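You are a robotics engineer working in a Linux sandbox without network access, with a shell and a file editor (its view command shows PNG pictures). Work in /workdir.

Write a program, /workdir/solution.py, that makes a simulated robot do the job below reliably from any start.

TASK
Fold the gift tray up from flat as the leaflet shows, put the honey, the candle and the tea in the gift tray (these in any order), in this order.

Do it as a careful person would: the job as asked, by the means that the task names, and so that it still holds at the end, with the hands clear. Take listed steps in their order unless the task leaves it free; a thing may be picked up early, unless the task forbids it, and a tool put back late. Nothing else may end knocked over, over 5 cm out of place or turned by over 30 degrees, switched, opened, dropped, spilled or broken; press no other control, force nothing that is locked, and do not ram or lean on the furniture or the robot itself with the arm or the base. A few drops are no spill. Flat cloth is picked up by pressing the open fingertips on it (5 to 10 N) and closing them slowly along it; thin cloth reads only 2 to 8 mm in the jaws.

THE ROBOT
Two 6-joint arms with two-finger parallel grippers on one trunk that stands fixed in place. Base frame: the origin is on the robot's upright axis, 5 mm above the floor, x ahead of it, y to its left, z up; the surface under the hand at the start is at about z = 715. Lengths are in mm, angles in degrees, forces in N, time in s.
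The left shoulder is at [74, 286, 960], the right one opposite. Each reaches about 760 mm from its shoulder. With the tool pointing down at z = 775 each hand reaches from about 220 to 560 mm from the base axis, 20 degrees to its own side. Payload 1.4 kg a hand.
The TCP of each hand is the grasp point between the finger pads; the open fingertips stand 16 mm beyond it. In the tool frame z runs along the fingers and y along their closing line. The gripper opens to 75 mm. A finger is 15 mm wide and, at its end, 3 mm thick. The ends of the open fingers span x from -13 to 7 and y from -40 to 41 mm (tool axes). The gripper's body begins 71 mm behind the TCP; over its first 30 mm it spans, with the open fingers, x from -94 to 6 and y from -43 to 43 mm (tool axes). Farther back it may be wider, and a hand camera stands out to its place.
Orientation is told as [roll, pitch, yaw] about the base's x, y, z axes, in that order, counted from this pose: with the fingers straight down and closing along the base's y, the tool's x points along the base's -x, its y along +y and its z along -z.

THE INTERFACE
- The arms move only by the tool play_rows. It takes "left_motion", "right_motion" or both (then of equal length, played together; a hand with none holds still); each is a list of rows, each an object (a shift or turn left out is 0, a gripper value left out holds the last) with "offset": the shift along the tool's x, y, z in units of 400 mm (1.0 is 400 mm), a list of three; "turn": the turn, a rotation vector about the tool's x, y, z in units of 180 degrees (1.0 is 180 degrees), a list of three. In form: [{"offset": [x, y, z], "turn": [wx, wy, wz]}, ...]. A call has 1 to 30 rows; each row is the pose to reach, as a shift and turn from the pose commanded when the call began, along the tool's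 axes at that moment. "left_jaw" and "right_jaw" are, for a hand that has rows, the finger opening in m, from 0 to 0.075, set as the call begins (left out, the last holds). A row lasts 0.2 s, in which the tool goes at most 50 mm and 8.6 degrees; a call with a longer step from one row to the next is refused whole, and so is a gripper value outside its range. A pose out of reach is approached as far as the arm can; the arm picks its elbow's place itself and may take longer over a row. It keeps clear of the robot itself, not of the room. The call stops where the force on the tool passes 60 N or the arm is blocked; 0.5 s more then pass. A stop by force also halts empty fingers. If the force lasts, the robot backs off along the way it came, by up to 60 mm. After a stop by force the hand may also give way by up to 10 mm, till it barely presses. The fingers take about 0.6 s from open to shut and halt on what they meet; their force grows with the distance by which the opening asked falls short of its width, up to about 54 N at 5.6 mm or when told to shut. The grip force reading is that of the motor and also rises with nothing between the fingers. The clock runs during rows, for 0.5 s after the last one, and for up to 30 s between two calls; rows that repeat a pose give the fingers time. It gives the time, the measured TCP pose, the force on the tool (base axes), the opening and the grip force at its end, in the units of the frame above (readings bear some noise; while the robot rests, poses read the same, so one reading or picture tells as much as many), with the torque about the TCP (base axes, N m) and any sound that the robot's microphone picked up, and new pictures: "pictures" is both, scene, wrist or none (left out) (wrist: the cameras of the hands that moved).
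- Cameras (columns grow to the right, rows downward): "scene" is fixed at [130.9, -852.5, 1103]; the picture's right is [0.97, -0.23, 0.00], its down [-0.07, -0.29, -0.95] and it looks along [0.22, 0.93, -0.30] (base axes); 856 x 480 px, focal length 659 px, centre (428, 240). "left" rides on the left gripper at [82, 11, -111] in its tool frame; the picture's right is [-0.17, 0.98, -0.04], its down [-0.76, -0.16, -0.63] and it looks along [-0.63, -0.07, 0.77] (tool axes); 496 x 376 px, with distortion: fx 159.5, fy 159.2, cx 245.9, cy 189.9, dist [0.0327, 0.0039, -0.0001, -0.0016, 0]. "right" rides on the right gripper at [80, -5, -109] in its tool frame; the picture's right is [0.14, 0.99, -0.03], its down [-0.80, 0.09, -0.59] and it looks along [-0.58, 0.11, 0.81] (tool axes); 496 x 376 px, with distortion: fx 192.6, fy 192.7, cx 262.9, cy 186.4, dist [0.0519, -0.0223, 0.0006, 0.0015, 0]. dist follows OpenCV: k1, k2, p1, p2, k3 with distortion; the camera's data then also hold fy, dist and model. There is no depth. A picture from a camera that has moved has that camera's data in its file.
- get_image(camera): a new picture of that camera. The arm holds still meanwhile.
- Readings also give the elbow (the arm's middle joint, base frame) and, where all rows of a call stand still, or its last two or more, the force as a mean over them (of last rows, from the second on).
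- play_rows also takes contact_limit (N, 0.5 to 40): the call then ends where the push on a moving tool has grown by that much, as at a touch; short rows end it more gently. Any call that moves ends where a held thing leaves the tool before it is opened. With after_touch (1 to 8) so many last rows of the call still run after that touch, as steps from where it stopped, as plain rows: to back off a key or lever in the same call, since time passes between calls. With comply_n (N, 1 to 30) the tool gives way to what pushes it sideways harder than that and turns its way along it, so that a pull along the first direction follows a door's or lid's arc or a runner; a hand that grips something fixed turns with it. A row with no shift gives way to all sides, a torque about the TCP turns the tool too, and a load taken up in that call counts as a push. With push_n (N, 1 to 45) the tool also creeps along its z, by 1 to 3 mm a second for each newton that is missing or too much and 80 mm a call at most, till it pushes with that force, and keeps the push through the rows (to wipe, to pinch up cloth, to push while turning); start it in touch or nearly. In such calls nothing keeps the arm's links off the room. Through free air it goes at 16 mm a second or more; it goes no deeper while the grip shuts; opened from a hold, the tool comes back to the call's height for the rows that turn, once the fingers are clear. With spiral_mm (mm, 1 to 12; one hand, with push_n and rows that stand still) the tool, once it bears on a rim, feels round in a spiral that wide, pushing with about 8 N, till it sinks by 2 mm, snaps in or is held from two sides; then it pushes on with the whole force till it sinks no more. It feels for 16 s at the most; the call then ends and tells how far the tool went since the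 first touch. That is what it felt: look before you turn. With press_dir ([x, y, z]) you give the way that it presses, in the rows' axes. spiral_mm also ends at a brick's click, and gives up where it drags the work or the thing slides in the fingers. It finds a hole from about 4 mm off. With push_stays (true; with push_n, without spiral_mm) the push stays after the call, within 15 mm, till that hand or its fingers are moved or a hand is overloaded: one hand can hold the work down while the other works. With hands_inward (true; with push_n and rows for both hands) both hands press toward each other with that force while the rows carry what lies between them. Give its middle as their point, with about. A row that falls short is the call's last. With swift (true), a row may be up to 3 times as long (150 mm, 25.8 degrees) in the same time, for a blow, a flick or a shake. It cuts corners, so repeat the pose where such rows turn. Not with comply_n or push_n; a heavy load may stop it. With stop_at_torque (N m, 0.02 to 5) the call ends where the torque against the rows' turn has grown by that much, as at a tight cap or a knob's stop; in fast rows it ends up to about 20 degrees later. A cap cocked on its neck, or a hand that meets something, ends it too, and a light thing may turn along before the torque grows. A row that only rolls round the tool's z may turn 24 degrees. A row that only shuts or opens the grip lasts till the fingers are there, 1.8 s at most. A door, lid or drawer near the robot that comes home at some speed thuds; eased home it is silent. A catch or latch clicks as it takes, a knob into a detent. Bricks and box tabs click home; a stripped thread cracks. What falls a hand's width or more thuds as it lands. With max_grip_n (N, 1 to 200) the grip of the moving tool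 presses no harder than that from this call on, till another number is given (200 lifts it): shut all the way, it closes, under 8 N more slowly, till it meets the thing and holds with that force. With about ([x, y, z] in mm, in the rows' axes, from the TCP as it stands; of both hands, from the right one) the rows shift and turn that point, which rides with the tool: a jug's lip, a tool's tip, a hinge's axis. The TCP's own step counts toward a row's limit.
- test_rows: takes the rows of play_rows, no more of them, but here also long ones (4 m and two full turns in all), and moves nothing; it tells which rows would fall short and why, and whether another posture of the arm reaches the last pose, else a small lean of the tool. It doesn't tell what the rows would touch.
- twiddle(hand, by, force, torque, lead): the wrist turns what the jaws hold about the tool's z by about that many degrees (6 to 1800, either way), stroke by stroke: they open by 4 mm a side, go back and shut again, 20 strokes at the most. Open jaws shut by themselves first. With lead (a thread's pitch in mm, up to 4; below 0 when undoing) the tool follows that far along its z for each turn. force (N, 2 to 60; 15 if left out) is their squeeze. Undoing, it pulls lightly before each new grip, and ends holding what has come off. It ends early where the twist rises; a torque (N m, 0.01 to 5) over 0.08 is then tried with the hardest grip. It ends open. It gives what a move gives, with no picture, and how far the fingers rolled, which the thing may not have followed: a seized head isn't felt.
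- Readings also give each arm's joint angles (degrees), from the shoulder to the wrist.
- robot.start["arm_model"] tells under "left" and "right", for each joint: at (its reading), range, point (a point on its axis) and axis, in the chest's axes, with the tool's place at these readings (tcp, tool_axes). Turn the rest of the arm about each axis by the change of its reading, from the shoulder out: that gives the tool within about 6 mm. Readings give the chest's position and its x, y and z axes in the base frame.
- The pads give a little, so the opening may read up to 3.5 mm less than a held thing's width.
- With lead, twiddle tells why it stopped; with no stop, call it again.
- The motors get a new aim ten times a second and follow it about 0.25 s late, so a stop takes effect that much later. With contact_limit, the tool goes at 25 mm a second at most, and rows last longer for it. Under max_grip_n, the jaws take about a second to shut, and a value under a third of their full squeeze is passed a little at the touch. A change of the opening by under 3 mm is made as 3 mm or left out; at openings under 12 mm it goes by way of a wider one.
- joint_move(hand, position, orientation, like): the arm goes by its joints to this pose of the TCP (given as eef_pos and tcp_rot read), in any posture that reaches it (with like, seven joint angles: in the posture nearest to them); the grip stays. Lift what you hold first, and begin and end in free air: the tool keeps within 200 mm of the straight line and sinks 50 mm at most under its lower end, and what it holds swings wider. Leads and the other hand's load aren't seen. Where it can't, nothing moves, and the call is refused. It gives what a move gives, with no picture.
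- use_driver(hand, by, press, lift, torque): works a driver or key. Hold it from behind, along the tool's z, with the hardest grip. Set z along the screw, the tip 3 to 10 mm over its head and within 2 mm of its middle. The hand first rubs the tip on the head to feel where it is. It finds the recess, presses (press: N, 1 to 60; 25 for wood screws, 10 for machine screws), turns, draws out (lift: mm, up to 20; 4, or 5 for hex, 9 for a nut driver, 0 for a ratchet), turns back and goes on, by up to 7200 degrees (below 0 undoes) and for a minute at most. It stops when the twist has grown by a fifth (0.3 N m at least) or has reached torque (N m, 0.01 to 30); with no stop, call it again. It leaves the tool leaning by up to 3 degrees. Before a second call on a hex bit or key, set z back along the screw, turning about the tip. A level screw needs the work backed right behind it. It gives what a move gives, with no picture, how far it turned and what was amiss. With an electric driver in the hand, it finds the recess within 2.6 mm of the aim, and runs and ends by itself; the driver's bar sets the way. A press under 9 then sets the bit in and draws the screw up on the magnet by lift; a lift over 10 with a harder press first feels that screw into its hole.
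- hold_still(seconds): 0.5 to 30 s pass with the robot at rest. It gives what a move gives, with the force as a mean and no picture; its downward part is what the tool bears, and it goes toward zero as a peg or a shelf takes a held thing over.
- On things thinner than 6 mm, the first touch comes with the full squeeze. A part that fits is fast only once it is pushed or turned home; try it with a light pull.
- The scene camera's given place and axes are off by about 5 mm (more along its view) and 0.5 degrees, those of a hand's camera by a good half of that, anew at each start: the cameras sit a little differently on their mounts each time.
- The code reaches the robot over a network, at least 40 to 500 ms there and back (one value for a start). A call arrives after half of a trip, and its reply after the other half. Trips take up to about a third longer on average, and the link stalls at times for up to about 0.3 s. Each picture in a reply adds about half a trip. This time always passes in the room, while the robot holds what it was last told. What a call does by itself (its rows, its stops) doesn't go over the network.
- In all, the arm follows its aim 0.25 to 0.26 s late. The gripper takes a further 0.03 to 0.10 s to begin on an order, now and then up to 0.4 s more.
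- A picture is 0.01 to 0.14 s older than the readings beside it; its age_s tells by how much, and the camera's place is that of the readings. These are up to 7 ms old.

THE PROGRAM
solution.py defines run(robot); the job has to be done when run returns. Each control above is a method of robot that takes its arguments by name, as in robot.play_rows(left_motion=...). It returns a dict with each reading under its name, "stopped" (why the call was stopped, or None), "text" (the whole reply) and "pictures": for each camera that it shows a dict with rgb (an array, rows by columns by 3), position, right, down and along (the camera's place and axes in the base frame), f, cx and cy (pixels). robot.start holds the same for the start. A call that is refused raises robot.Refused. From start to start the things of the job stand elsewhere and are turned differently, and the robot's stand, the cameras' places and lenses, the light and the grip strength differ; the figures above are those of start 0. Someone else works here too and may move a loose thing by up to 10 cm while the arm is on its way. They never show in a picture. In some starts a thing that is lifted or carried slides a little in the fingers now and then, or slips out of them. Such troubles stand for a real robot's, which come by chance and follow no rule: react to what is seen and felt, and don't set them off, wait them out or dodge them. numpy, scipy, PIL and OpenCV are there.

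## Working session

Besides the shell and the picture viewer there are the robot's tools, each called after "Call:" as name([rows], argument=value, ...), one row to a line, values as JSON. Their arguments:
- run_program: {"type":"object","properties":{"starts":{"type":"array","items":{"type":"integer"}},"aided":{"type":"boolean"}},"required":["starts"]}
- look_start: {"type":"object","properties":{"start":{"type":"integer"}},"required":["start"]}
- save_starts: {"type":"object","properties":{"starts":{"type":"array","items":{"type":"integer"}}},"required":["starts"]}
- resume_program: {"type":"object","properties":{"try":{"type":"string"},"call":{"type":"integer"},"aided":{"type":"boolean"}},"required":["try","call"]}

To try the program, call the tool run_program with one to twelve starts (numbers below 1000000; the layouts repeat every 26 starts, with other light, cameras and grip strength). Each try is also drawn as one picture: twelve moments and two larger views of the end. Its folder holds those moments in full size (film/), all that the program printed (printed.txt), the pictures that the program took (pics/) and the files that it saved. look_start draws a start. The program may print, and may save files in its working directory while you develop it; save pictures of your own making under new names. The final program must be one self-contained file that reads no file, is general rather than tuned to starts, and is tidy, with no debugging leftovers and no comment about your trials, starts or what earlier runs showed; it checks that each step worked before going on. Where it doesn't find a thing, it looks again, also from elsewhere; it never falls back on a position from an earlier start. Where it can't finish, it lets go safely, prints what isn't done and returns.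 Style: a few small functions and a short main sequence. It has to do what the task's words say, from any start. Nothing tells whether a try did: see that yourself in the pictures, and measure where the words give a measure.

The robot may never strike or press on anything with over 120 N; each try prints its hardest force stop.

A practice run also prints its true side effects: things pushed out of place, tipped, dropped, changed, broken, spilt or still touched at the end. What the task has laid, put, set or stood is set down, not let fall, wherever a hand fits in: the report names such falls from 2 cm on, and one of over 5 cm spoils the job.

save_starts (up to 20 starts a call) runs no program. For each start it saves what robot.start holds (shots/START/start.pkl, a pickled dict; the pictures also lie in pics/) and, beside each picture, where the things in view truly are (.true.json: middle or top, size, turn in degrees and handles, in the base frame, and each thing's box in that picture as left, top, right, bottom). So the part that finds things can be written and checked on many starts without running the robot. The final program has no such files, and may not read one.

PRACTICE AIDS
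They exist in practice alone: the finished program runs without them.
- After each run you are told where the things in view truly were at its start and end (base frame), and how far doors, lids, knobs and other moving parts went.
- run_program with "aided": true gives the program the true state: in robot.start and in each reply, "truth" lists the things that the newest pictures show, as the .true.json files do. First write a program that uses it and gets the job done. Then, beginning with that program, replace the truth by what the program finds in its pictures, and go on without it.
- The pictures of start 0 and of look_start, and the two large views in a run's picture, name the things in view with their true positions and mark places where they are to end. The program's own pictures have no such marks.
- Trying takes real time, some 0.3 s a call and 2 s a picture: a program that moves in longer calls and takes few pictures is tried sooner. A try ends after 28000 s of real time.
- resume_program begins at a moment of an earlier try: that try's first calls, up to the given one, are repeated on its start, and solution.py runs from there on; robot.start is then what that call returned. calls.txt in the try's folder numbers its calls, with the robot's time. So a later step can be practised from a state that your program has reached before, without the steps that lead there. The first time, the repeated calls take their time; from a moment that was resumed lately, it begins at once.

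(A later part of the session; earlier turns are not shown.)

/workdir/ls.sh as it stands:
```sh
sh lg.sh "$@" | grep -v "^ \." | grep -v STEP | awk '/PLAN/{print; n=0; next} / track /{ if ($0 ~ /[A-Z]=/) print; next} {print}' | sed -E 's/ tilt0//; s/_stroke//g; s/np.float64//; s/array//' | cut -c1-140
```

```bash
cd /workdir && cat src/2_arm.py && cat src/3_model.py
```

```text
# ---------------------------------------------------------------- the arms

JOINTS = [0, 1, 3, 4, 5, 6]
STIFFNESS = np.radians([80e3, 80e3, 80e3, 10e3, 10e3, 10e3])  # of the motors, N mm a degree
FLEX = np.array([0.12, 0.11, 0.09, 0.1, 0.37, 0.45]) / 1000  # beyond the motors, degrees a N mm
MOST_GIVE = 170
TIP = pose((1, 0, 16))
# Balls that fill a finger (x, z, radius) and the palm, wrist and camera (x, y, z, radius), from the fingertips.
FINGER = np.array([(4, -2, 2), (3, -14, 2.5), (3, -28, 3.3), (0, -42, 6), (-3, -56, 9), (-6, -70, 12), (-5, -2, 2),
                   (-15, -14, 2.5), (-26, -28, 3.3), (-36, -42, 5), (-50, -56, 6), (-70, -68, 7), (-88, -74, 7)])
PALM = np.array([(x, y, -92, 12) for x in (-85, -58, -32, -5) for y in (-31, 0, 31)]
                + [(-45, 0, z, 31) for z in (-130, -158, -186)] + [(50, 0, -118, 10), (95, 0, -132, 22)])


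def forward(side, q):
    """The TCP's pose, the joints' axes and a point on each of them."""
    links = [((60, 300 * side, 960), (0, 0, -side)), ((20.1, 0, 0), (0, 1, 0)), ((0, 0, 264), (0, 1, 0)),
             ((-60, 0, 245), (0, 1, 0)), ((0, 0, 74.4), (-side, 0, 0)), ((0, 0, 0), (0, 0, -side))]
    T, axes, points = np.eye(4), [], []
    for (offset, axis), angle in zip(links, q - np.array([0, 0, 0, 0, 90, 0])):
        T = T @ pose(offset, np.multiply(axis, angle))
        axes.append(T[:3, :3] @ axis)
        points.append(T[:3, 3])
    return T @ pose((44, 0, 166)), np.array(axes), np.array(points)


def inverse(side, T):
    """The joint angles for a pose of the TCP; out of reach, the elbow comes out straight."""
    wrist = apply(T, (-44, 0, -166)) - (60, 300 * side, 960)
    R = pose(turn=(0, 0, -bearing(wrist))) @ T
    pitch = bearing((R[2, 2], R[0, 2])) % 360
    r, z = norm(wrist[:2]) - 20.1 - 74.4 * sin(pitch), wrist[2] - 74.4 * cos(pitch)
    upper, fore = 264, np.hypot(60, 245)
    bend = np.degrees(np.arccos(np.clip((r * r + z * z - upper ** 2 - fore ** 2) / (2 * upper * fore), -1, 1)))
    shoulder = bearing((z, r)) - bearing((upper + fore * cos(bend), fore * sin(bend)))
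    elbow = bend + bearing((245, 60))
    return np.array([-side * bearing(wrist), shoulder, elbow, pitch - shoulder - elbow,
                     90 + side * bearing((norm(R[1, :2]), R[1, 2])), -side * bearing((R[1, 1], R[1, 0]))])


def fingers(width):
    x, z, r = FINGER.T
    return np.vstack([np.c_[x, side * (width / 2 + r), z, r] for side in (1, -1)])


class Key:
    """A pose on a stroke, with the opening there and the push (force, moment) that the fingertips exert.

    jaw is the opening asked for, if less than width. With rest=0 the move flows on into the next key.
    load is the item in the jaws, placed from the fingertips.
    """

    def __init__(self, T, width=0, push=(0, 0, 0), jaw=None, grip=200, rest=1, speed=60, exact=False, load=None):
        self.T, self.width, self.push, self.load = T, width, np.r_[push, 0.0, 0.0, 0.0][:6], load
        self.jaw, self.grip = width if jaw is None else jaw, grip
        self.rest, self.speed, self.exact = rest, speed, exact


class Arm:
    """One soft arm: takes true fingertip poses and allows for its joints' errors, sag and friction."""

    def __init__(self, robot, name, pair):
        self.robot, self.name, self.pair = robot, name, pair
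        self.side = 1 if name == "left" else -1
        self.foot = pose((60, 300 * self.side, 920))
        self.limits = np.array(robot.start["arm_model"][name]["range"])[JOINTS]
        self.limits[2, 0] = 25
        self.error = np.zeros(18)  # of the joints' zeros, the foot's pose and the camera's pose
        self.clicks, self.adrift = 0, True
        self.note(robot.start)
        self.take_up()
        self.mount = inv(self.reading @ TIP) @ camera_pose(robot.start["pictures"][name])

    def note(self, reply):
        turn = Rotation.from_euler("xyz", reply[self.name + "_tcp_rot"], degrees=True).as_rotvec()
        self.reading = pose(reply[self.name + "_eef_pos"], np.degrees(turn)) @ hand((0, 0, 0), 0)
        self.q = inverse(self.side, self.reading)
        self.width, self.squeeze = reply[self.name + "_gripper_width"], reply[self.name + "_gripper_force"]
        self.reply = reply

    def take_up(self):
        """Take the pose that is read for the one commanded."""
        self.sent, self.goal, self.motor = self.reading, self.q, self.q
        self.sense, self.trim, self.push = np.zeros(6), np.zeros(6), np.zeros(6)

    def anchor(self):
        """Command the pose that is read, so that later rows start from a known pose."""
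        reply = self.robot.joint_move(hand=self.name, position=self.reply[self.name + "_eef_pos"],
                                      orientation=self.reply[self.name + "_tcp_rot"],
                                      like=self.reply[self.name + "_joint angles"])
        self.take_up()
        self.note(reply)
        self.adrift = False

    def let_go(self, height):
        """Stop pushing, open unless shut and rise straight to this height, from wherever a stop has left the hand."""
        width = max(self.width + 16, 64) * (self.width > 1)
        for rise in (0, 1):
            self.anchor()
            with suppress(Setback):
                T = self.target()
                self.follow([Key(raised(T, rise * max(0, height - T[2, 3])), width)])
        self.anchor()

    def torque(self, q, push, point=TIP):
        """The joints' torques for a push, cut down where the arm would give so far that it counts as blocked."""
        T, axes, points = forward(self.side, q)
        levers = np.cross(axes, (T @ point)[:3, 3] - points)
        torque = levers @ push[:3] + axes @ push[3:]
        return torque * MOST_GIVE / max(MOST_GIVE, norm(np.radians(torque / STIFFNESS) @ levers))

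    def sag(self, q):
        return FLEX * self.torque(q, np.array([0, 0, -15, 0, 0, 0]), pose((-35, 0, -130)))

    def stance(self, error):
        return self.foot @ twist(error[6:12]) @ inv(self.foot)

    def tip(self, q, error=None):
        """Where the fingertips truly are when the joints read q."""
        error = self.error if error is None else error
        return self.stance(error) @ forward(self.side, q + error[:6] + self.sag(q))[0] @ TIP

    def eye(self, q, error):
        return self.tip(q, error) @ self.mount @ twist(error[12:])

    def posture(self, T):
        """The true joint angles with the fingertips at T."""
        return inverse(self.side, inv(self.stance(self.error)) @ T @ inv(TIP))

    def joints(self, T):
        q = self.posture(T) - self.error[:6]
        return q - self.sag(q)

    def strained(self, key):
        """Where the fingertips would go if nothing bore the key's push."""
        q = self.joints(key.T)
        return self.tip(q + self.torque(q, key.push) * (FLEX + 1 / STIFFNESS))

    def margin(self, T):
        q = self.posture(T) - self.error[:6]
        return min((q - self.limits[:, 0]).min(), (self.limits[:, 1] - q).min())

    def target(self):
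        return self.tip(self.goal)

    def here(self):
        return self.tip(self.q - FLEX * self.torque(self.q, self.push))

    def bears_on(self, T):
        return self.push.any() and steps(self.target(), T, 15, 8) == 1

    def balls(self, T, width, load=None):
        """Balls that fill the fingers, palm, wrist, camera, wrist motor and forearm, in that order, and the load."""
        _, axes, points = forward(self.side, self.posture(T))
        body = np.vstack([fingers(width), PALM])
        body[:, :3] = apply(T, body[:, :3])
        motor = [(*(points[4] + self.side * axes[4] * s), r) for s, r in ((40, 31), (72, 36))]
        forearm = [(*p, 38) for p in np.linspace(points[3], points[2], 6)]
        return np.vstack([body, motor, forearm] + [(*p, 0) for p in (apply(T, load.corners()) if load else [])])

    def command(self, q, push):
        """The TCP pose to ask for, so that the joints come to rest at q under this push."""
        torque = self.torque(q, push)
        motor = q + FLEX * torque
        self.sense = np.clip(self.sense + (motor - self.motor) / 0.1, -1, 1)
        self.goal, self.push, self.motor = q, push, motor
        points = forward(self.side, q)[2]
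        friction = np.array([0.4, norm((points[4] - points[1])[:2]) / 300, 0.8, 0.7, 0.62, 0.62])
        aim = motor + self.sense * friction + self.trim + torque / STIFFNESS
        return forward(self.side, np.clip(aim, *(self.limits + (1, -1)).T))[0]

    def play(self, track, key=None):
        """Go through a list of (joint angles, push), one row or more for each, with the jaws set as for key."""
        poses = [self.sent]
        for q, push in track:
            A, B = poses[-1], self.command(q, push)
            n = steps(A, B, 48, 8.3)
            poses += [blend(A, B, (i + 1) / n) for i in range(n)]
        for i in range(1, len(poses), 30):
            shifts = inv(self.sent) @ np.array(poses[i:i + 30])
            call = {self.name + "_motion": [{"offset": (T[:3, 3] / 400).tolist(), "turn": (rotvec(T) / 180).tolist()}
                                            for T in shifts]}
            if key:
                call.update({self.name + "_jaw": float(np.clip(key.jaw, 0, 75)) / 1000, "max_grip_n": key.grip})
            self.note(self.robot.play_rows(**call))
            self.sent = poses[i:i + 30][-1]
            self.clicks += self.reply["text"].count("click")
            if self.reply["stopped"] or "out of reach" in self.reply["text"]:
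                return self.halted(track, key)

    def halted(self, track, key):
        """A stop has halted both arms on this track; go on only if it was card that slid off a pad."""
        for arm in self.pair:
            arm.note(self.reply)
            arm.take_up()
            arm.adrift = True
        if "held thing" not in self.reply["text"] or not key or key.load:
            raise Setback(self.reply["stopped"] or "the %s arm fell short of a pose" % self.name)
        self.play(track[1 + np.argmin([norm(q - self.q) for q, _ in track]):], key)

    def follow(self, keys):
        """Move through the keys in straight lines."""
        track, T, push = [], self.target(), self.push
        for key in keys:
            presses = key.push[2] < -20 <= push[2] or key.jaw < key.width and not key.load
            if presses and (self.here() - self.target())[2, 3] > 14:
                self.adrift = True
                raise Setback("the %s hand is held up above the place where it is to press" % self.name)
            n = steps(T, key.T, key.speed / 5, min(key.speed / 12, 7))
            for i in range(1, n + key.rest + 1):
                share = min(1, i / min(3, n + key.rest))
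                track.append((self.joints(blend(T, key.T, min(1, i / n))), push + share * (key.push - push)))
            T, push = key.T, key.push
            if key.rest:
                self.play(track, key)
                track = []
            if key.exact:
                self.settle()

    def close_on(self, key):
        """Close step by step till the fingers hold, and give that setting: in one go they would crush a carton."""
        for jaw in np.arange(self.width - 4, 20, -3.2):
            self.play([(self.goal, self.push)] * 2, Key(key.T, jaw, grip=key.grip))
            if self.squeeze > 0.65 * key.grip or self.width > jaw + 4:
                return jaw
        raise Setback("there is nothing between the fingers")

    def settle(self):
        """Work off what friction has left between the goal and the reading."""
        for _ in range(3):
            if distance(self.here(), self.target()) > 1.2:
                miss = self.motor - self.q
                short = miss * self.sense > 0
                self.trim = np.clip(self.trim + np.where(short, miss, 0), -1, 1)
                self.sense = np.where(~short & (np.abs(miss) > 0.1), 0.8 * np.sign(miss), self.sense)
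                self.play([(self.goal, self.push)] * 2)


# ---------------------------------------------------------------- the things

def crease(angle, reach, z=0):
    """A hinge's frame: y along the crease, the panel lying towards -x."""
    return pose(turn=(0, 0, angle)) @ pose((-reach, 0, z))


class Panel:
    """A piece of the blank: the panel it hangs on, its hinge, its outline and which of its edges are cut."""

    def __init__(self, parent, hinge, outline, cuts):
        self.parent, self.hinge = parent, hinge
        self.corners = np.array([(x, y, z) for x, y in outline for z in (-1.5, 1.5)])
        self.cuts = []
        for i in cuts:
            face = self.corners[2 * i:2 * i + 4]
            normal = np.cross(face[2] - face[0], UP)
            self.cuts.append((face, normal * np.sign(normal @ (face[0] - self.corners.mean(0)))))


def blank():
    """The panels round the base; the tray's x points to the back wall and its y to the left end."""
    def strip(length, near, far):
        return [(0, near), (-length, far), (-length, -far), (0, -near)]

    ear = np.array([(0, 51.8), (-38, 48.8), (-63.4, 35.5), (-63.4, 5), (0, 2)])
    panels = {wall: Panel(None, crease(angle, 66.5, 1.5), strip(53.5, 100, 100), [1])
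              for wall, angle in zip(WALLS, (0, 180))}
    for end, s in ENDS.items():
        panels[end + " front ear"] = Panel("front wall", crease(-90 * s, 100), ear * (1, -s), [0, 1, 2])
        panels[end + " back ear"] = Panel("back wall", crease(90 * s, 100), ear * (1, s), [0, 1, 2])
        panels[end + " outer"] = Panel(None, crease(-90 * s, 103.3, 1.5), strip(53, 67.5, 67.5), [0, 2])
        panels[end + " top"] = Panel(end + " outer", crease(0, 53), strip(6.9, 64, 64), [])
        panels[end + " inner"] = Panel(end + " top", crease(0, 6.9), strip(52.2, 64, 61.5), [0, 1, 2])
    return panels


WALLS = ("front wall", "back wall")
ENDS = {"left": 1, "right": -1}
PANELS = blank()
BASE = np.array(list(product((-66.5, 66.5), (-103.3, 103.3), (3,))))
SLOT = np.array(list(product((21, 49), (95, 99.5), (3,))))
HALF_HEART = np.array([(x, y, 3) for x, y in [(13.5, 0), (18.1, 5.4), (20.3, 10), (20.4, 16), (16.5, 23.7),
                                              (11.6, 26.9), (5.9, 27.9), (-2, 25.3), (-10.4, 18.4), (-28.3, 0)]])


def family(name):
    """A panel and all that hang on it."""
    return [name] + [m for n, panel in PANELS.items() if panel.parent == name for m in family(n)]


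class Solid:
    """A box about the origin of T; radius rounds it out sideways, so that a thin one is a cylinder."""

    def __init__(self, T, half, radius=0):
        self.T, self.half, self.radius = T, np.array(half, float), radius

    def moved(self, T):
        return Solid(T, self.half, self.radius)

    def footing(self):
        """The level frame under its middle; its y axis is level however it lies."""
        return pose((*self.T[:2, 3], self.corners()[:, 2].min()), (0, 0, bearing(self.T[:3, 1]) - 90))

    def postures(self, footing):
        """The ways it may lie there, upright first."""
        turned = [self.moved(pose(turn=turn)) for turn in ((0, 0, 0), (0, 90, 0))]
        turned += [] if self.radius else [Solid(np.eye(4), self.half[[0, 2, 1]])]
        return [solid.moved(footing @ inv(solid.footing()) @ solid.T) for solid in turned]

    def gap(self, balls):
        def outside(d):
            return norm(np.maximum(d, 0), axis=1) + np.minimum(d.max(1), 0)

        d = np.abs((balls[:, :3] - self.T[:3, 3]) @ self.T[:3, :3]) - self.half
        return (outside(np.c_[outside(d[:, :2]) - self.radius, d[:, 2]]) - balls[:, 3]).min()

    def corners(self):
        """The corners, and points between them all round the sides."""
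        angles = np.arange(9, 360, 18)
        ring = np.c_[cos(angles), sin(angles), 0 * angles]
        ring *= self.radius + self.half / np.abs(ring).max(1, keepdims=True)
        return apply(self.T, np.vstack(np.linspace(ring + UP * self.half, ring - UP * self.half, 4)))


def box_round(T, points):
    return Solid(T @ pose((points.min(0) + points.max(0)) / 2), np.ptp(points, axis=0) / 2)


TRUNK = Solid(pose((-19, 0, 825)), (181, 434, 31))  # the cross beam that carries the arms


class Tray:
    """The pose of the base and the angle of each crease. facing tells which way round the printed heart lies."""

    def __init__(self, T, angles=None, facing=1):
        self.T, self.angles, self.facing = T, angles or dict.fromkeys(PANELS, 0.0), facing

    def moved(self, T):
        return Tray(T, dict(self.angles), self.facing)

    def bent(self, angles):
        return Tray(self.T, {**self.angles, **angles}, self.facing)

    def standing(self):
        return [wall for wall in WALLS if self.angles[wall] > 52]

    def curl(self, name):
        """How far a panel is bent; an end flap counts with all its three creases."""
        return sum(self.angles[n] for n in PANELS if n == name or n in family(name) and "ear" not in n)

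    def hinge(self, name):
        return self.frame(PANELS[name].parent) @ PANELS[name].hinge

    def frame(self, name):
        return self.T if name is None else self.hinge(name) @ pose(turn=(0, self.angles[name], 0))

    def rim(self, names=PANELS):
        """Points along the edges of the named panels."""
        edges = {n: np.linspace(PANELS[n].corners[:-2:2], PANELS[n].corners[2::2], 9) for n in names}
        return np.vstack([apply(self.frame(n), np.vstack(points)) for n, points in edges.items()])

    def solids(self, skip=(), above=8):
        frames = [(self.frame(name), panel.corners) for name, panel in PANELS.items() if name not in skip]
        return [box_round(T, P) for T, P in frames if apply(T, P)[:, 2].max() > self.T[2, 3] + above]

    def shapes(self, eye):
        """(convex patch, how red it is) as seen from eye, from the lowest to the highest."""
        shapes = [(BASE, 1)] + [(HALF_HEART * (self.facing, s, 1), 0) for s in (1, -1)]
        shapes += [(SLOT * (a, b, 1), 0.3) for a, b in product((1, -1), repeat=2)]
        shapes = [(apply(self.T, P), value) for P, value in shapes]
        frames = [(self.frame(name), panel) for name, panel in PANELS.items()]
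        for T, panel in sorted(frames, key=lambda f: apply(f[0], f[1].corners)[:, 2].max()):
            shapes.append((apply(T, panel.corners), 1))
            seen_from = (eye - T[:3, 3]) @ T[:3, :3]
            shapes += [(apply(T, face), 0) for face, normal in panel.cuts if normal @ (seen_from - face[0]) > 0]
        return shapes
```

```bash
cd /workdir && cat src/8_pack.py src/9_main.py src/debug.py src/state.py; cat le.sh lg.sh lf.sh
```

```text
# ---------------------------------------------------------------- packing

GRIPS = {"honey": 20, "candle": 20, "tea": 3}
SLANTS = (0, -15, 15, -30, 30, -40, -50, -58)
BERTHS = np.array([(-24, 56), (-24, -56), (24, 0)])


def pick_stroke(bench, name, heading, tilt, slack):
    """Take an item by its sides, a little below its top, and lift it."""
    item = bench.things[name]
    footing, height = item.footing(), np.ptp(item.corners()[:, 2])
    T = footing @ pose((0, 0, max(22, height - 22)), (0, 0, heading)) @ hand((0, 0, 0), 0, (tilt, 0)) @ pose((3, 0, 14))
    width = np.ptp(item.corners() @ T[:3, 1])
    wide, before = min(75, width + slack), T @ pose((0, 0, -45))
    return [Key(raised(before, 40), wide), Key(before, wide), Key(T, wide, exact=True),
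            Key(raised(before, 40), width, grip=GRIPS[name], load=item.moved(inv(T) @ item.T))]


def put_stroke(held, spot, heading, tray):
    """Set the item of the key held down in the tray, press it lightly on the base and let go."""
    hold = inv(held.load.moved(held.T @ held.load.T).footing()) @ held.T
    T = tray.T @ pose((*spot, 3), (0, 0, heading + 90 - bearing(hold[:3, 1]))) @ hold
    width, wide, shut = held.width, min(75, held.width + 16), dict(jaw=held.jaw, grip=held.grip, load=held.load)
    return [Key(raised(T, 75), width, **shut), Key(raised(T, 40), width, rest=0, **shut),
            Key(raised(T, 16), width, exact=True, **shut), Key(raised(T, -2), width, -2 * UP, speed=25, rest=2, **shut),
            Key(raised(T, -2), wide, rest=3), Key(raised(T, 30), wide, rest=0, speed=40), Key(raised(T, 80), wide)]


def plan_put(bench, name, arm, held):
    shifts = [(0, 0), (10, 0), (-10, 0), (0, 8), (0, -8), (0, 25), (0, -25), (48, 0), (-48, 0)]
    options = [(norm(shift) / 80, arm, partial(put_stroke, held, berth + shift, heading))
               for berth, shift, heading in product(BERTHS, shifts, range(-135, 136, 15))
               if (np.abs(berth + shift) < (36, 70)).all()]
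    return bench.choose(options, bench.tray, [name])[2](bench.tray)


def plan_pick(bench, name):
    """The best hold on an item, judged by taking it and by putting it in the tray."""
    def transfer(arm, heading, tilt, slack, _):
        keys = pick_stroke(bench, name, heading, tilt, slack)
        hold = arm, tilt, 0 if any_way else heading
        if hold not in puts and arm.margin(keys[-1].T) >= 0:
            puts[hold] = plan_put(bench, name, arm, keys[-1])
        return keys + puts.get(hold, [])

    item, options, puts = bench.things[name], [], {}
    any_way = item.radius and item.T[2, 2] > 0.5
    for arm, heading, tilt, slack in product(bench.arms, range(0, 360, 15 if any_way else 90), SLANTS, (34, 18)):
        width = pick_stroke(bench, name, heading, tilt, slack)[-1].width
        cost = abs(tilt) / 100 + width / 50 + 9 * (width > 62) - slack / 80 + distance(arm.foot, item.T) / 2000
        options.append((cost, arm, partial(transfer, arm, heading, tilt, slack)))
    return bench.choose(options, bench.tray, [name])


def refit(bench, view, name):
    """Refit an item to the view; if it is not where it was thought to be, it has gone astray."""
    item = bench.things.pop(name)
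    fitted, error = fit_item([item_evidence(view, item, bench.things.values())], item, False)
    if error < 0.2 and distance(item.T, fitted.T) < 25:
        bench.things[name] = fitted
        bench.vague.discard(name)
    else:
        bench.astray[name] = item


def round_up(bench):
    """Find the items that have gone astray, looking first where they were last."""
    for name, item in list(bench.astray.items()):
        arm = min(bench.arms, key=lambda arm: distance(arm.foot, item.T))
        bench.park(bench.other(arm))
        with suppress(Setback):
            inspect(bench, arm)
        views = [bench.view(arm.name)]
        for heading, aside in ((30, 40), (-30, -40)):
            bench.hover(arm, np.r_[item.T[:2, 3] + (0, aside), bench.tray.T[2, 3]], 170, heading)
            views.append(bench.view(arm.name))
        bench.things[name] = search(bench, item, views)
        del bench.astray[name]


def take(bench, name):
    """Pick an item up; gives the arm and the keys that it went through."""
    clearance, arm, stroke = plan_pick(bench, name)
    if clearance < -TIGHT:
        raise Setback("there is no room to take the " + name)
    bench.park(bench.other(arm))
    bench.release(arm)
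    bench.travel(arm, stroke(bench.tray)[0])
    for stage in (slice(0, 2), slice(1, 3)):
        refit(bench, bench.view(arm.name, near=bench.things[name]), name)
        if bench.astray:
            raise Setback("the %s has moved" % name)
        keys = stroke(bench.tray)[:4]
        arm.follow(keys[stage])
    bench.astray[name] = bench.things.pop(name)
    keys[-1].jaw = arm.close_on(keys[-1])
    arm.follow(keys[-1:])
    if arm.squeeze < 0.8:
        raise Setback("the %s is not in the jaws" % name)
    return arm, keys


def carry(bench, name):
    """Take one item to the tray and see that it, and all that were there, are in it."""
    arm, pick = take(bench, name)
    held = pick[-1]
    try:
        bench.travel(arm, plan_put(bench, name, arm, held)[0])
        track(bench, arm, load=held.load)
        put = plan_put(bench, name, arm, held)
        bench.travel(arm, put[0])
    except Setback:
        bench.astray[name] = held.load.moved(arm.here() @ held.load.T)
        if arm.squeeze > 0.8:  # set it back where it stood
            bench.travel(arm, held)
            arm.follow([Key(pick[-2].T, held.jaw, grip=held.grip)] + pick[-2::-1])
        raise
    arm.follow(put[1:4])
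    bench.astray[name] = held.load.moved(raised(put[3].T, 2) @ held.load.T)
    arm.follow(put[4:])
    bench.things[name] = bench.astray.pop(name)
    inspect(bench, arm)
    view = bench.view(arm.name)
    for packed in [name for name in GRIPS if name not in unpacked(bench)]:
        refit(bench, view, packed)


def unpacked(bench):
    def inside(item):
        return (np.abs(apply(inv(bench.tray.T), item.T[:3, 3])[:2]) < (54, 82)).all()

    return [name for name in GRIPS if name in bench.astray or not inside(bench.things[name])]


def pack_next(bench):
    """Of the items that stand free, take the one that needs the most tilt: it needs the most room in the tray."""
    def rank(name):
        clearance, _, stroke = plan_pick(bench, name)
        return min(clearance, 0.5), round(stroke(bench.tray)[0].T[2, 2], 2)

    round_up(bench)
    if unpacked(bench):
        carry(bench, max(unpacked(bench), key=rank))


def pack(bench):
    repeat(bench, partial(pack_next, bench), lambda: not unpacked(bench), 12, "put all three items in the tray")


# ---------------------------------------------------------------- the job

def withdraw(bench):
    """Take both hands clear of the work."""
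    for arm in sorted(bench.arms, key=lambda arm: arm.push.any()) * 2:
        with suppress(Setback, bench.robot.Refused):
            bench.recover()
            bench.park(arm)


def run(robot):
    bench = Bench(robot)
    try:
        repeat(bench, partial(survey, bench), lambda: bench.brink is not None, 3, "find the tray and the three items")
        fold_tray(bench)
        pack(bench)
        print("Done: the tray is folded and the honey, the candle and the tea stand in it.")
    except GivenUp as step:
        print("Not done: could not %s; the steps after it are left undone." % step)
    withdraw(bench)

LOG = open('log.txt', 'w'); OUT = print
def print(*a, **k): OUT(*a, **k, file=LOG, flush=True)
class Spy:
    def __init__(s, robot):
        s.robot = robot; s.start = robot.start; s.Refused = robot.Refused; s.n = 0; s.truth = {}; s.note(robot.start)
    def note(s, r):
        s.truth.update({t['name'].replace('gift tray ', ''): t for t in r.get('truth') or []}); s.last = r; s.time = r.get('time', getattr(s, 'time', 0))
        for line in r.get('text', '').split('\n'):
            if not line.startswith(('time', 'left_', 'right_', 'chest', 'taken', 'left joints', 'right joints', 'stops so far')): print('#%d TEXT' % s.n, line)
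    def __getattr__(s, name):
        def call(**kw):
            s.n += 1; r = getattr(s.robot, name)(**kw); s.note(r); return r
        return call
def wrap(name, after=None, before=None, owner=None):
    f = getattr(owner, name) if owner else globals()[name]
    def g(*a, **k):
        x = before(*a, **k) if before else None; r = None
        try:
            r = f(*a, **k); return r
        finally:
            if after: after(r, x, *a, **k)
    setattr(owner, name, g) if owner else globals().__setitem__(name, g)
RECORD = []
def on_view(r, x, b, camera, picture=None, near=None, load=None):
    p = b.robot.last['pictures'][camera]; cv2.imwrite('v%04d.png' % b.robot.n, np.ascontiguousarray(p['rgb'][..., ::-1]))
    RECORD.append(dict(n=b.robot.n, camera=camera, picture={k: v for k, v in p.items() if k != 'rgb'}, state=freeze(b), truth=dict(b.robot.truth), load=load and vars(load), by=[f.name for f in traceback.extract_stack()[-6:] if f.name not in ('g', 'on_view')]))
def on_track(r, x, b, arm, worked=None, load=None):
    T = b.robot.truth; RECORD[-1]['worked'] = worked
    if not T: return print('#%d track' % b.robot.n, P(b.tray.T), ' '.join('%s=%d' % (short(n), a) for n, a in b.tray.angles.items() if a))
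    print('#%d track' % b.robot.n, tray_report(b.tray, T)); t = true_tray(T); t.T = GAUGE @ t.T
    if HELP and (distance(t.T, b.tray.T) > 10 or max(abs(t.angles[n] - b.tray.angles[n]) for n in PANELS if 'top' not in n and 'inner' not in n) > 12): print('#%d BAD' % b.robot.n); b.tray = t
def on_survey(r, x, b):
    T = b.robot.truth
    for a in b.arms: print('error', a.error)
    if T:
        print('#%d survey' % b.robot.n, tray_report(b.tray, T), b.tray.facing * true_tray(T).facing)
        GAUGE[:3, 3] = (b.tray.T - true_tray(T).T)[:3, 3]
        for n in GRIPS:
            if n in b.things: print('  ', item_report(b.things[n], T, n))
def on_refit(r, x, b, view, name):
    RECORD[-1]['item'] = name; print('#%d refit' % b.robot.n, name in b.things, item_report({**b.things, **b.astray}[name], b.robot.truth, name))
def on_round(r, x, b):
    for n in x: print('#%d found' % b.robot.n, n in b.things and item_report(b.things[n], b.robot.truth, n), n in b.things and b.things[n].T[2, 2])
def on_perform(b, plan, worked=None):
    print('#%d t%d PLAN' % (b.robot.n, b.robot.time), ' + '.join('%.1f %s %s %s' % (c, a.name[0], s.func.__name__, [x for x in s.args if np.size(x) < 4]) for c, a, s in plan))
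DATA = []
def on_play(r, x, arm, track, key=None):
    DATA.append(dict(n=arm.robot.n, side=arm.side, q=arm.q, cmd=inverse(arm.side, arm.sent), goal=arm.goal, motor=arm.motor, push=arm.push, sense=arm.sense, F=arm.reply.get(arm.name + '_mean force', arm.reply[arm.name + '_force']), M=arm.reply[arm.name + '_torque'], J=arm.reply[arm.name + '_joint angles'], w=arm.width, tray=BENCH[0].tray.T))
    W = inv(BENCH[0].tray.T); p, g = (W @ arm.here())[:3, 3], (W @ arm.target())[:3, 3]; T = arm.robot.truth
    print('   .%d' % arm.robot.n, arm.name[0], p.round().astype(int), 'err', (p - g).round().astype(int), 'F', (W[:3, :3] @ arm.reply[arm.name + '_force']).round().astype(int), 'w', arm.width, 'g', arm.reply[arm.name + '_gripper_force'],
          P(true_tray(T).T) + (' z%d tilt%d ' % (dz, T['gift tray']['tilt']) if abs(dz := (GAUGE @ true_tray(T).T - BENCH[0].tray.T)[2, 3]) > 4 or T['gift tray']['tilt'] > 1 else ' ') + ' '.join('%s=%d' % (short(n), a) for n, a in true_tray(T).angles.items() if abs(a) > 1) + ''.join(' %s=%s' % (n[0].upper(), ','.join('%d' % round(v) for v in [*apply(W @ GAUGE, T[n]['centre']) - (0, 0, T[n]['size'][2] / 2), T[n]['tilt']])) for n in GRIPS if n in T and min(BENCH[0].tabs.values()) > 1) if 'gift tray' in T else '')
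STEPS = []
def on_step(b, *a):
    STEPS.append((a[-1], round(b.tray.angles.get(a[-1], 0) / 8)))
    if HELP and a[-1] != 'pack' and STEPS.count(STEPS[-1]) > 3 + 2 * ('outer' in a[-1]): raise RuntimeError('stuck')
    pickle.dump((freeze(b), b.robot.n, b.robot.truth), open('s%d.pkl' % b.robot.n, 'wb')); print('#%d t%d STEP' % (b.robot.n, b.robot.time), a[-1])
wrap('view', on_view, owner=Bench); wrap('track', on_track); wrap('survey', on_survey); wrap('refit', on_refit); wrap('perform', before=on_perform); wrap('play', on_play, owner=Arm)
wrap('work', before=on_step); wrap('pack_next', before=lambda b: on_step(b, 'pack')); wrap('round_up', on_round, lambda b: list(b.astray))
wrap('calibrate', lambda r, x, b, s: print('cal %d rms %.2f' % (len(s), r)))
BENCH = []; wrap('__init__', lambda r, x, b, robot: BENCH.append(b), owner=Bench)
main = run
def run(robot):
    spy = Spy(robot); t0 = time.process_time()
    try:
        if RESUME:
            d, spy.n, truth = pickle.load(open('/workdir/runs/%s.pkl' % RESUME, 'rb')); spy.truth = {**truth, **spy.truth}
            def init(b, robot):
                vars(b).update(vars(thaw(robot, d))); BENCH.append(b)
                for a in b.arms: a.note(robot.start)
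            Bench.__init__ = init
        experiment(Bench(spy)) if 'experiment' in globals() else main(spy)
    except Exception:
        print(traceback.format_exc())
    pickle.dump(RECORD, open('record.pkl', 'wb')); pickle.dump(DATA, open('data.pkl', 'wb')); print('END calls', spy.n, 'time', spy.time, 'cpu %d' % (time.process_time() - t0))
    OUT(''.join([l[:150].rstrip() + '\n' for l in open('log.txt') if l.startswith(('Trying', 'Done', 'Not done', 'END')) or 'BAD' in l or 'Error' in l][-8:]))

import pickle, traceback, time, copy
np.set_printoptions(precision=1, suppress=True, linewidth=220)
GAUGE = np.eye(4)
def freeze(b):
    b.gauge = GAUGE
    return copy.deepcopy(dict(arms=[{k: v for k, v in vars(a).items() if k not in ('robot', 'reply', 'pair')} for a in b.arms], tray=vars(b.tray), things={n: vars(t) for n, t in b.things.items()}, astray={n: vars(t) for n, t in b.astray.items()},
                rest={k: v for k, v in vars(b).items() if k not in ('robot', 'arms', 'tray', 'things', 'astray', 'unseen', 'failed')}))
def build(c, d):
    o = c.__new__(c); vars(o).update(copy.deepcopy(d)); return o
def thaw(robot, d):
    b = build(Bench, d['rest']); b.robot = robot; b.unseen = None; b.failed = []; vars(b).setdefault('vague', set()); b.arms = [build(Arm, a) for a in d['arms']]; b.tray = build(Tray, d['tray']); b.things = {n: build(Solid, t) for n, t in d['things'].items()}
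    b.astray = {n: build(Solid, t) for n, t in d.get('astray', {}).items()}; vars(b).setdefault('tabs', {'left outer': 2 * (b.tray.angles['left outer'] > 80), 'right outer': 2 * (b.tray.angles['right outer'] > 80)})
    b.tray = b.tray.bent({n: 90 for n in PANELS if b.tabs.get(n.split()[0] + ' outer', 0) > 1})
    for a in b.arms: a.robot = robot; a.pair = b.arms
    GAUGE[:] = getattr(b, 'gauge', np.eye(4))
    return b
def true_tray(T):
    t = T['gift tray']; flip = t['yaw'] > 0
    sw = {'left': 'right', 'right': 'left', 'front': 'back', 'back': 'front'} if flip else {}
    sw.update(outer='outer wall', top='wall top', inner='inner wall')
    return Tray(pose(np.array(t['centre']) - [0, 0, 1.5], (0, 0, (t['yaw'] + 180) % 180 - 90)), {n: T.get(' '.join(sw.get(w, w) for w in n.split()), {'now': 0})['now'] for n in PANELS}, 1 - 2 * flip)
def true_item(T, n):
    t = T[n]; h = np.array(t['size']) / 2; F = pose(t['centre'], (0, 0, t['yaw']))
    return Solid(F, h) if n == 'tea' else Solid(F, (0, 0, h[2]), h[0])
def short(n): return ''.join(w[0] for w in n.split()).upper()
def P(T): return '(%d,%d,%d)' % (T[0, 3], T[1, 3], round(bearing(T[:3, 0])))
def tray_report(tray, T):
    t = true_tray(T); D = inv(GAUGE @ t.T) @ tray.T
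    return '%s d%s %.1f tilt%d ' % (P(t.T), D[:3, 3], bearing(D[:3, 0]), T['gift tray']['tilt']) + ' '.join('%s=%d%+d' % (short(n), a, round(tray.angles[n] - a)) for n, a in t.angles.items() if abs(a) > 1 or abs(tray.angles[n]) > 1)
def item_report(s, T, n):
    if n not in T: return '%s %s %s r%d' % (n, P(s.T), s.half * 2, s.radius)
    t = true_item(T, n)
    return '%s %s d%s size%s r%.1f yaw%d tilt%d' % (n, P(t.T), (s.T - GAUGE @ t.T)[:3, 3], 2 * (s.half - t.half), s.radius - t.radius, (bearing(s.T[:3, 0]) - bearing(t.T[:3, 0]) + 90) % 180 - 90 if n == 'tea' else 0, T[n]['tilt'])
sh lg.sh "$@" | grep -E "[LR][OTI]=|PLAN|TEXT|BAD|Trying|Done|END" | grep -v track | sed -E 's/ g [0-9.]+//; s/ \([-0-9,]+\)//; s/ w ([0-9]+)\.[0-9]/ w\1/; s/ err / /; s/_stroke//g; s/ [lr] \[/ [/' | cut -c1-130
# usage: lg.sh run from to  (prints log lines between call numbers, dropping unchanged angles)
python3 - "$@" <<'P'
import sys,glob,re
f=sorted(glob.glob('/workdir/runs/%s*/log.txt'%sys.argv[1].replace('.','_start')))[0]; a,b=int(sys.argv[2]),int(sys.argv[3]); last={}; n=0
for l in open(f):
    if 'stops so far' in l or not (l.startswith(('#','   .','Try','Done','Not','END','cal','err','   honey','   candle','   tea')) or 'Error' in l): continue
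    l=l.rstrip().replace('np.int64','').replace('np.float64','').replace('array',''); m=re.match(r'\s*[.#](\d+)',l)
    if m: n=int(m.group(1))
    if l.startswith('   .'):
        def r(m):
            k,v=m.groups(); same=last.get(k)==v; last[k]=v; return '' if same else m.group(0)
        l=re.sub(r' ([A-Z]+)=([-,\d]+)',r,l)
    elif ' track ' in l: l=re.sub(r' [A-Z]+=-?\d+[+-][0-3]\b','',l)
    if a<=n<=b: print(re.sub(r' +',' ',l).replace('[ ','[')[:190])
P
# end-stroke view: all rows with angle change in the end, keeps tray pose
sh lg.sh "$@" | sed -E 's/ [HCT]=[-0-9,]+//g; s/ g [0-9.]+//; s/ w ([0-9]+)\.[0-9]/ w\1/; s/ err / /; s/_stroke//g; s/ tilt0//' | cut -c1-120
```

```bash
cd /workdir && sh le.sh 103 601 900; sh ls.sh 102.43 0 2000 | tail -30
```

```text
#601 t1178 PLAN 1.0 l hold [] + 0.9 r end ['right outer', -90, 0, 28]
 .602 [0 -203 86] [0 0 -1] F [3 2 -1] w0 FW=90 BW=89 LFE=89 LBE=89 LO=89 LT=82 LI=96 RFE=87 RBE=86 RO=52 RT=33 RI=78
 .614 [-2 -137 33] [-2 -3 -3] F [2 1 -2] w55 RFE=88 RBE=88 RO=72
 .615 [2 -117 58] [2 0 2] F [0 0 -2] w55 RFE=87 RBE=86 RO=52
 .616 [0 -95 59] [0 -2 0] F [-1 -1 -2] w48 RFE=89 RBE=88 RO=78
 .617 [0 -90 51] [0 -3 0] F [-3 -3 1] w44 RBE=89 RO=82
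 .618 [0 -92 43] [0 -4 -1] F [-3 -3 2] w41 RBE=88 RO=78
 .619 [-1 -91 34] [0 -5 1] F [-1 -3 4] w39 RFE=88 RO=77 RT=27 RI=96
#620 TEXT stopped in row 2 (right hand): the held thing left the tool; the commanded pose is now the measured one
 .621 [0 -89 25] [0 -1 4] F [-3 -3 3] w37 RFE=89 RBE=89 RO=83 RT=34 RI=100
 .622 [1 -94 20] [1 -4 0] F [0 2 5] w20 RO=89 RT=40 RI=120
 .623 [2 -94 21] [2 -1 3] F [0 -1 13] w15 RO=90 RT=45 RI=124
 .624 [2 -96 20] [2 0 4] F [0 -2 12] w11 RFE=90 RBE=90 RT=50
 .625 [2 -98 18] [2 1 3] F [-2 -2 7] w8 RFE=89 RBE=89 RT=57 RI=121
 .626 [2 -99 18] [2 3 4] F [-1 -5 9] w10 RFE=90 RBE=90 RT=59 RI=120
 .627 [3 -100 19] [3 4 3] F [-3 -8 12] w13 RT=60 RI=119
 .628 [2 -102 19] [2 4 2] F [-2 -7 13] w16 RI=118
 .629 [1 -103 22] [1 2 5] F [2 -3 0] w15 RT=59 RI=119
 .630 [-1 -99 17] [-1 3 1] F [4 3 -1] w28 RFE=89 RBE=89 RO=88 RT=46 RI=111
 .631 [-3 -92 20] [-3 -4 -1] F [3 2 0] w38 RO=84 RT=41 RI=96
 .632 [-3 -97 17] [-3 -6 -3] F [2 1 0] w21 RO=89 RI=120
 .633 [-4 -98 18] [-4 -5 1] F [-2 -1 12] w15 RO=90 RT=45 RI=125
 .634 [-4 -100 17] [-4 -4 1] F [0 0 12] w10 RFE=90 RBE=90 RT=52 RI=124
 .635 [-4 -101 15] [-4 -2 1] F [-3 -4 7] w8 RFE=89 RBE=89 RT=58 RI=121
 .636 [0 -99 16] [0 3 2] F [-2 -7 7] w10 RFE=90 RBE=90 RT=59 RI=120
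 .637 [3 -99 16] [3 5 0] F [0 -7 11] w13 RT=60 RI=119
#638 TEXT stopped in row 3 (left hand): the force on the tool passed its limit at 60 N (the readings are from after the stop); the
 .638 [2 -98 16] [0 0 0] F [3 1 3] w14 RT=59
Trying stopped in row 3 (left hand): the force on the tool passed its limit at 60 N (the readings are from after the stop); the co
END calls 638 time 1237.9 cpu 1
#478 TEXT stopped in row 2 (right hand): the held thing left the tool; the commanded pose is now the measured one
#486 TEXT heard: click, click
#497 track (350,186,22) d[2.2 -1.1 0. ] 0.2 RFE=89-6 RBE=89-12 RT=87-88 RI=91+22
#507 t935 PLAN 1.0 l grip ['front wall', 0, -90, 0]
#523 t967 PLAN 1.0 l seat ['left outer', 0, 0]
#536 t987 PLAN 1.0 l seat ['right outer', 180, 0]
#553 refit True candle (595,-94,-149) d[-2.2 3.5 -2. ] size[0. 0. -3.] r2.0 yaw0
#556 refit True candle (595,-94,-149) d[-4.2 4.9 -2. ] size[0. 0. -3.] r2.0 yaw0
Trying again to put all three items in the tray: there is nothing between the fingers
#584 found candle (603,-100,-152) d[-1.2 -0.2 -0.1] size[0. 0. -3.] r2.0 yaw0 1.0
#586 refit True candle (603,-100,-152) d[-7.1 4.7 -0.1] size[0. 0. -3.] r2.0 yaw0
#589 refit True candle (603,-100,-152) d[-9.7 7.4 -0.1] size[0. 0. -3.] r2.0 yaw0
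#620 refit True candle (365,193,-72) d[2.7 -0.9 -0.5] size[0. 0. -3.] r2.0 yaw0
#623 refit True honey (223,453,21) d[-6. -1.1 1.7] size[0. 0. 3.4] r-1.4 yaw0
#626 refit True honey (223,453,21) d[-5. -0.7 1.7] size[0. 0. 3.4] r-1.4 yaw0
#653 refit True honey (398,121,-97) d[11.2 -6.1 2.6] size[0. 0. 3.4] r-1.4 yaw0
#653 refit True candle (365,193,-72) d[-0.2 0.7 -0.5] size[0. 0. -3.] r2.0 yaw0
#656 refit False tea (438,-92,68) d[63.8 -21. 18.1] size[-3.7 -2.9 0.2] r0.0 yaw8 tilt90
Trying again to put all three items in the tray: the tea has moved
#663 found tea (438,-92,68) d[3.9 -1.6 0.2] size[-3.7 36.2 -38.9] r0.0 yaw1 tilt90 1.0
#665 refit True tea (438,-92,68) d[2.7 0.3 0.2] size[-3.7 36.2 -38.9] r0.0 yaw0 tilt90
#668 refit True tea (438,-92,68) d[2.4 1.5 0.2] size[-3.7 36.2 -38.9] r0.0 yaw0 tilt90
#690 TEXT heard: crack
#692 refit False honey (409,129,-97) d[0.2 -14.1 2.6] size[0. 0. 3.4] r-1.4 yaw0
#692 refit True candle (364,192,-72) d[3.5 -1. -0.5] size[0. 0. -3.] r2.0 yaw0
#692 refit False tea (374,79,89) d[-19.1 -9.6 -70.3] size[-3.7 36.2 -38.9] r0.0 yaw44 tilt53
#711 found honey (409,129,-97) d[8.9 4.3 -7. ] size[0. 0. 3.4] r-1.4 yaw0 6.123233995736766e-17
#711 found tea (350,89,88) d[1.7 3.8 5.7] size[-3.7 36.2 -38.9] r0.0 yaw7 tilt90 6.123233995736766e-17
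Done: the tray is folded and the honey, the candle and the tea stand in it.
END calls 712 time 1317.5 cpu 176
```

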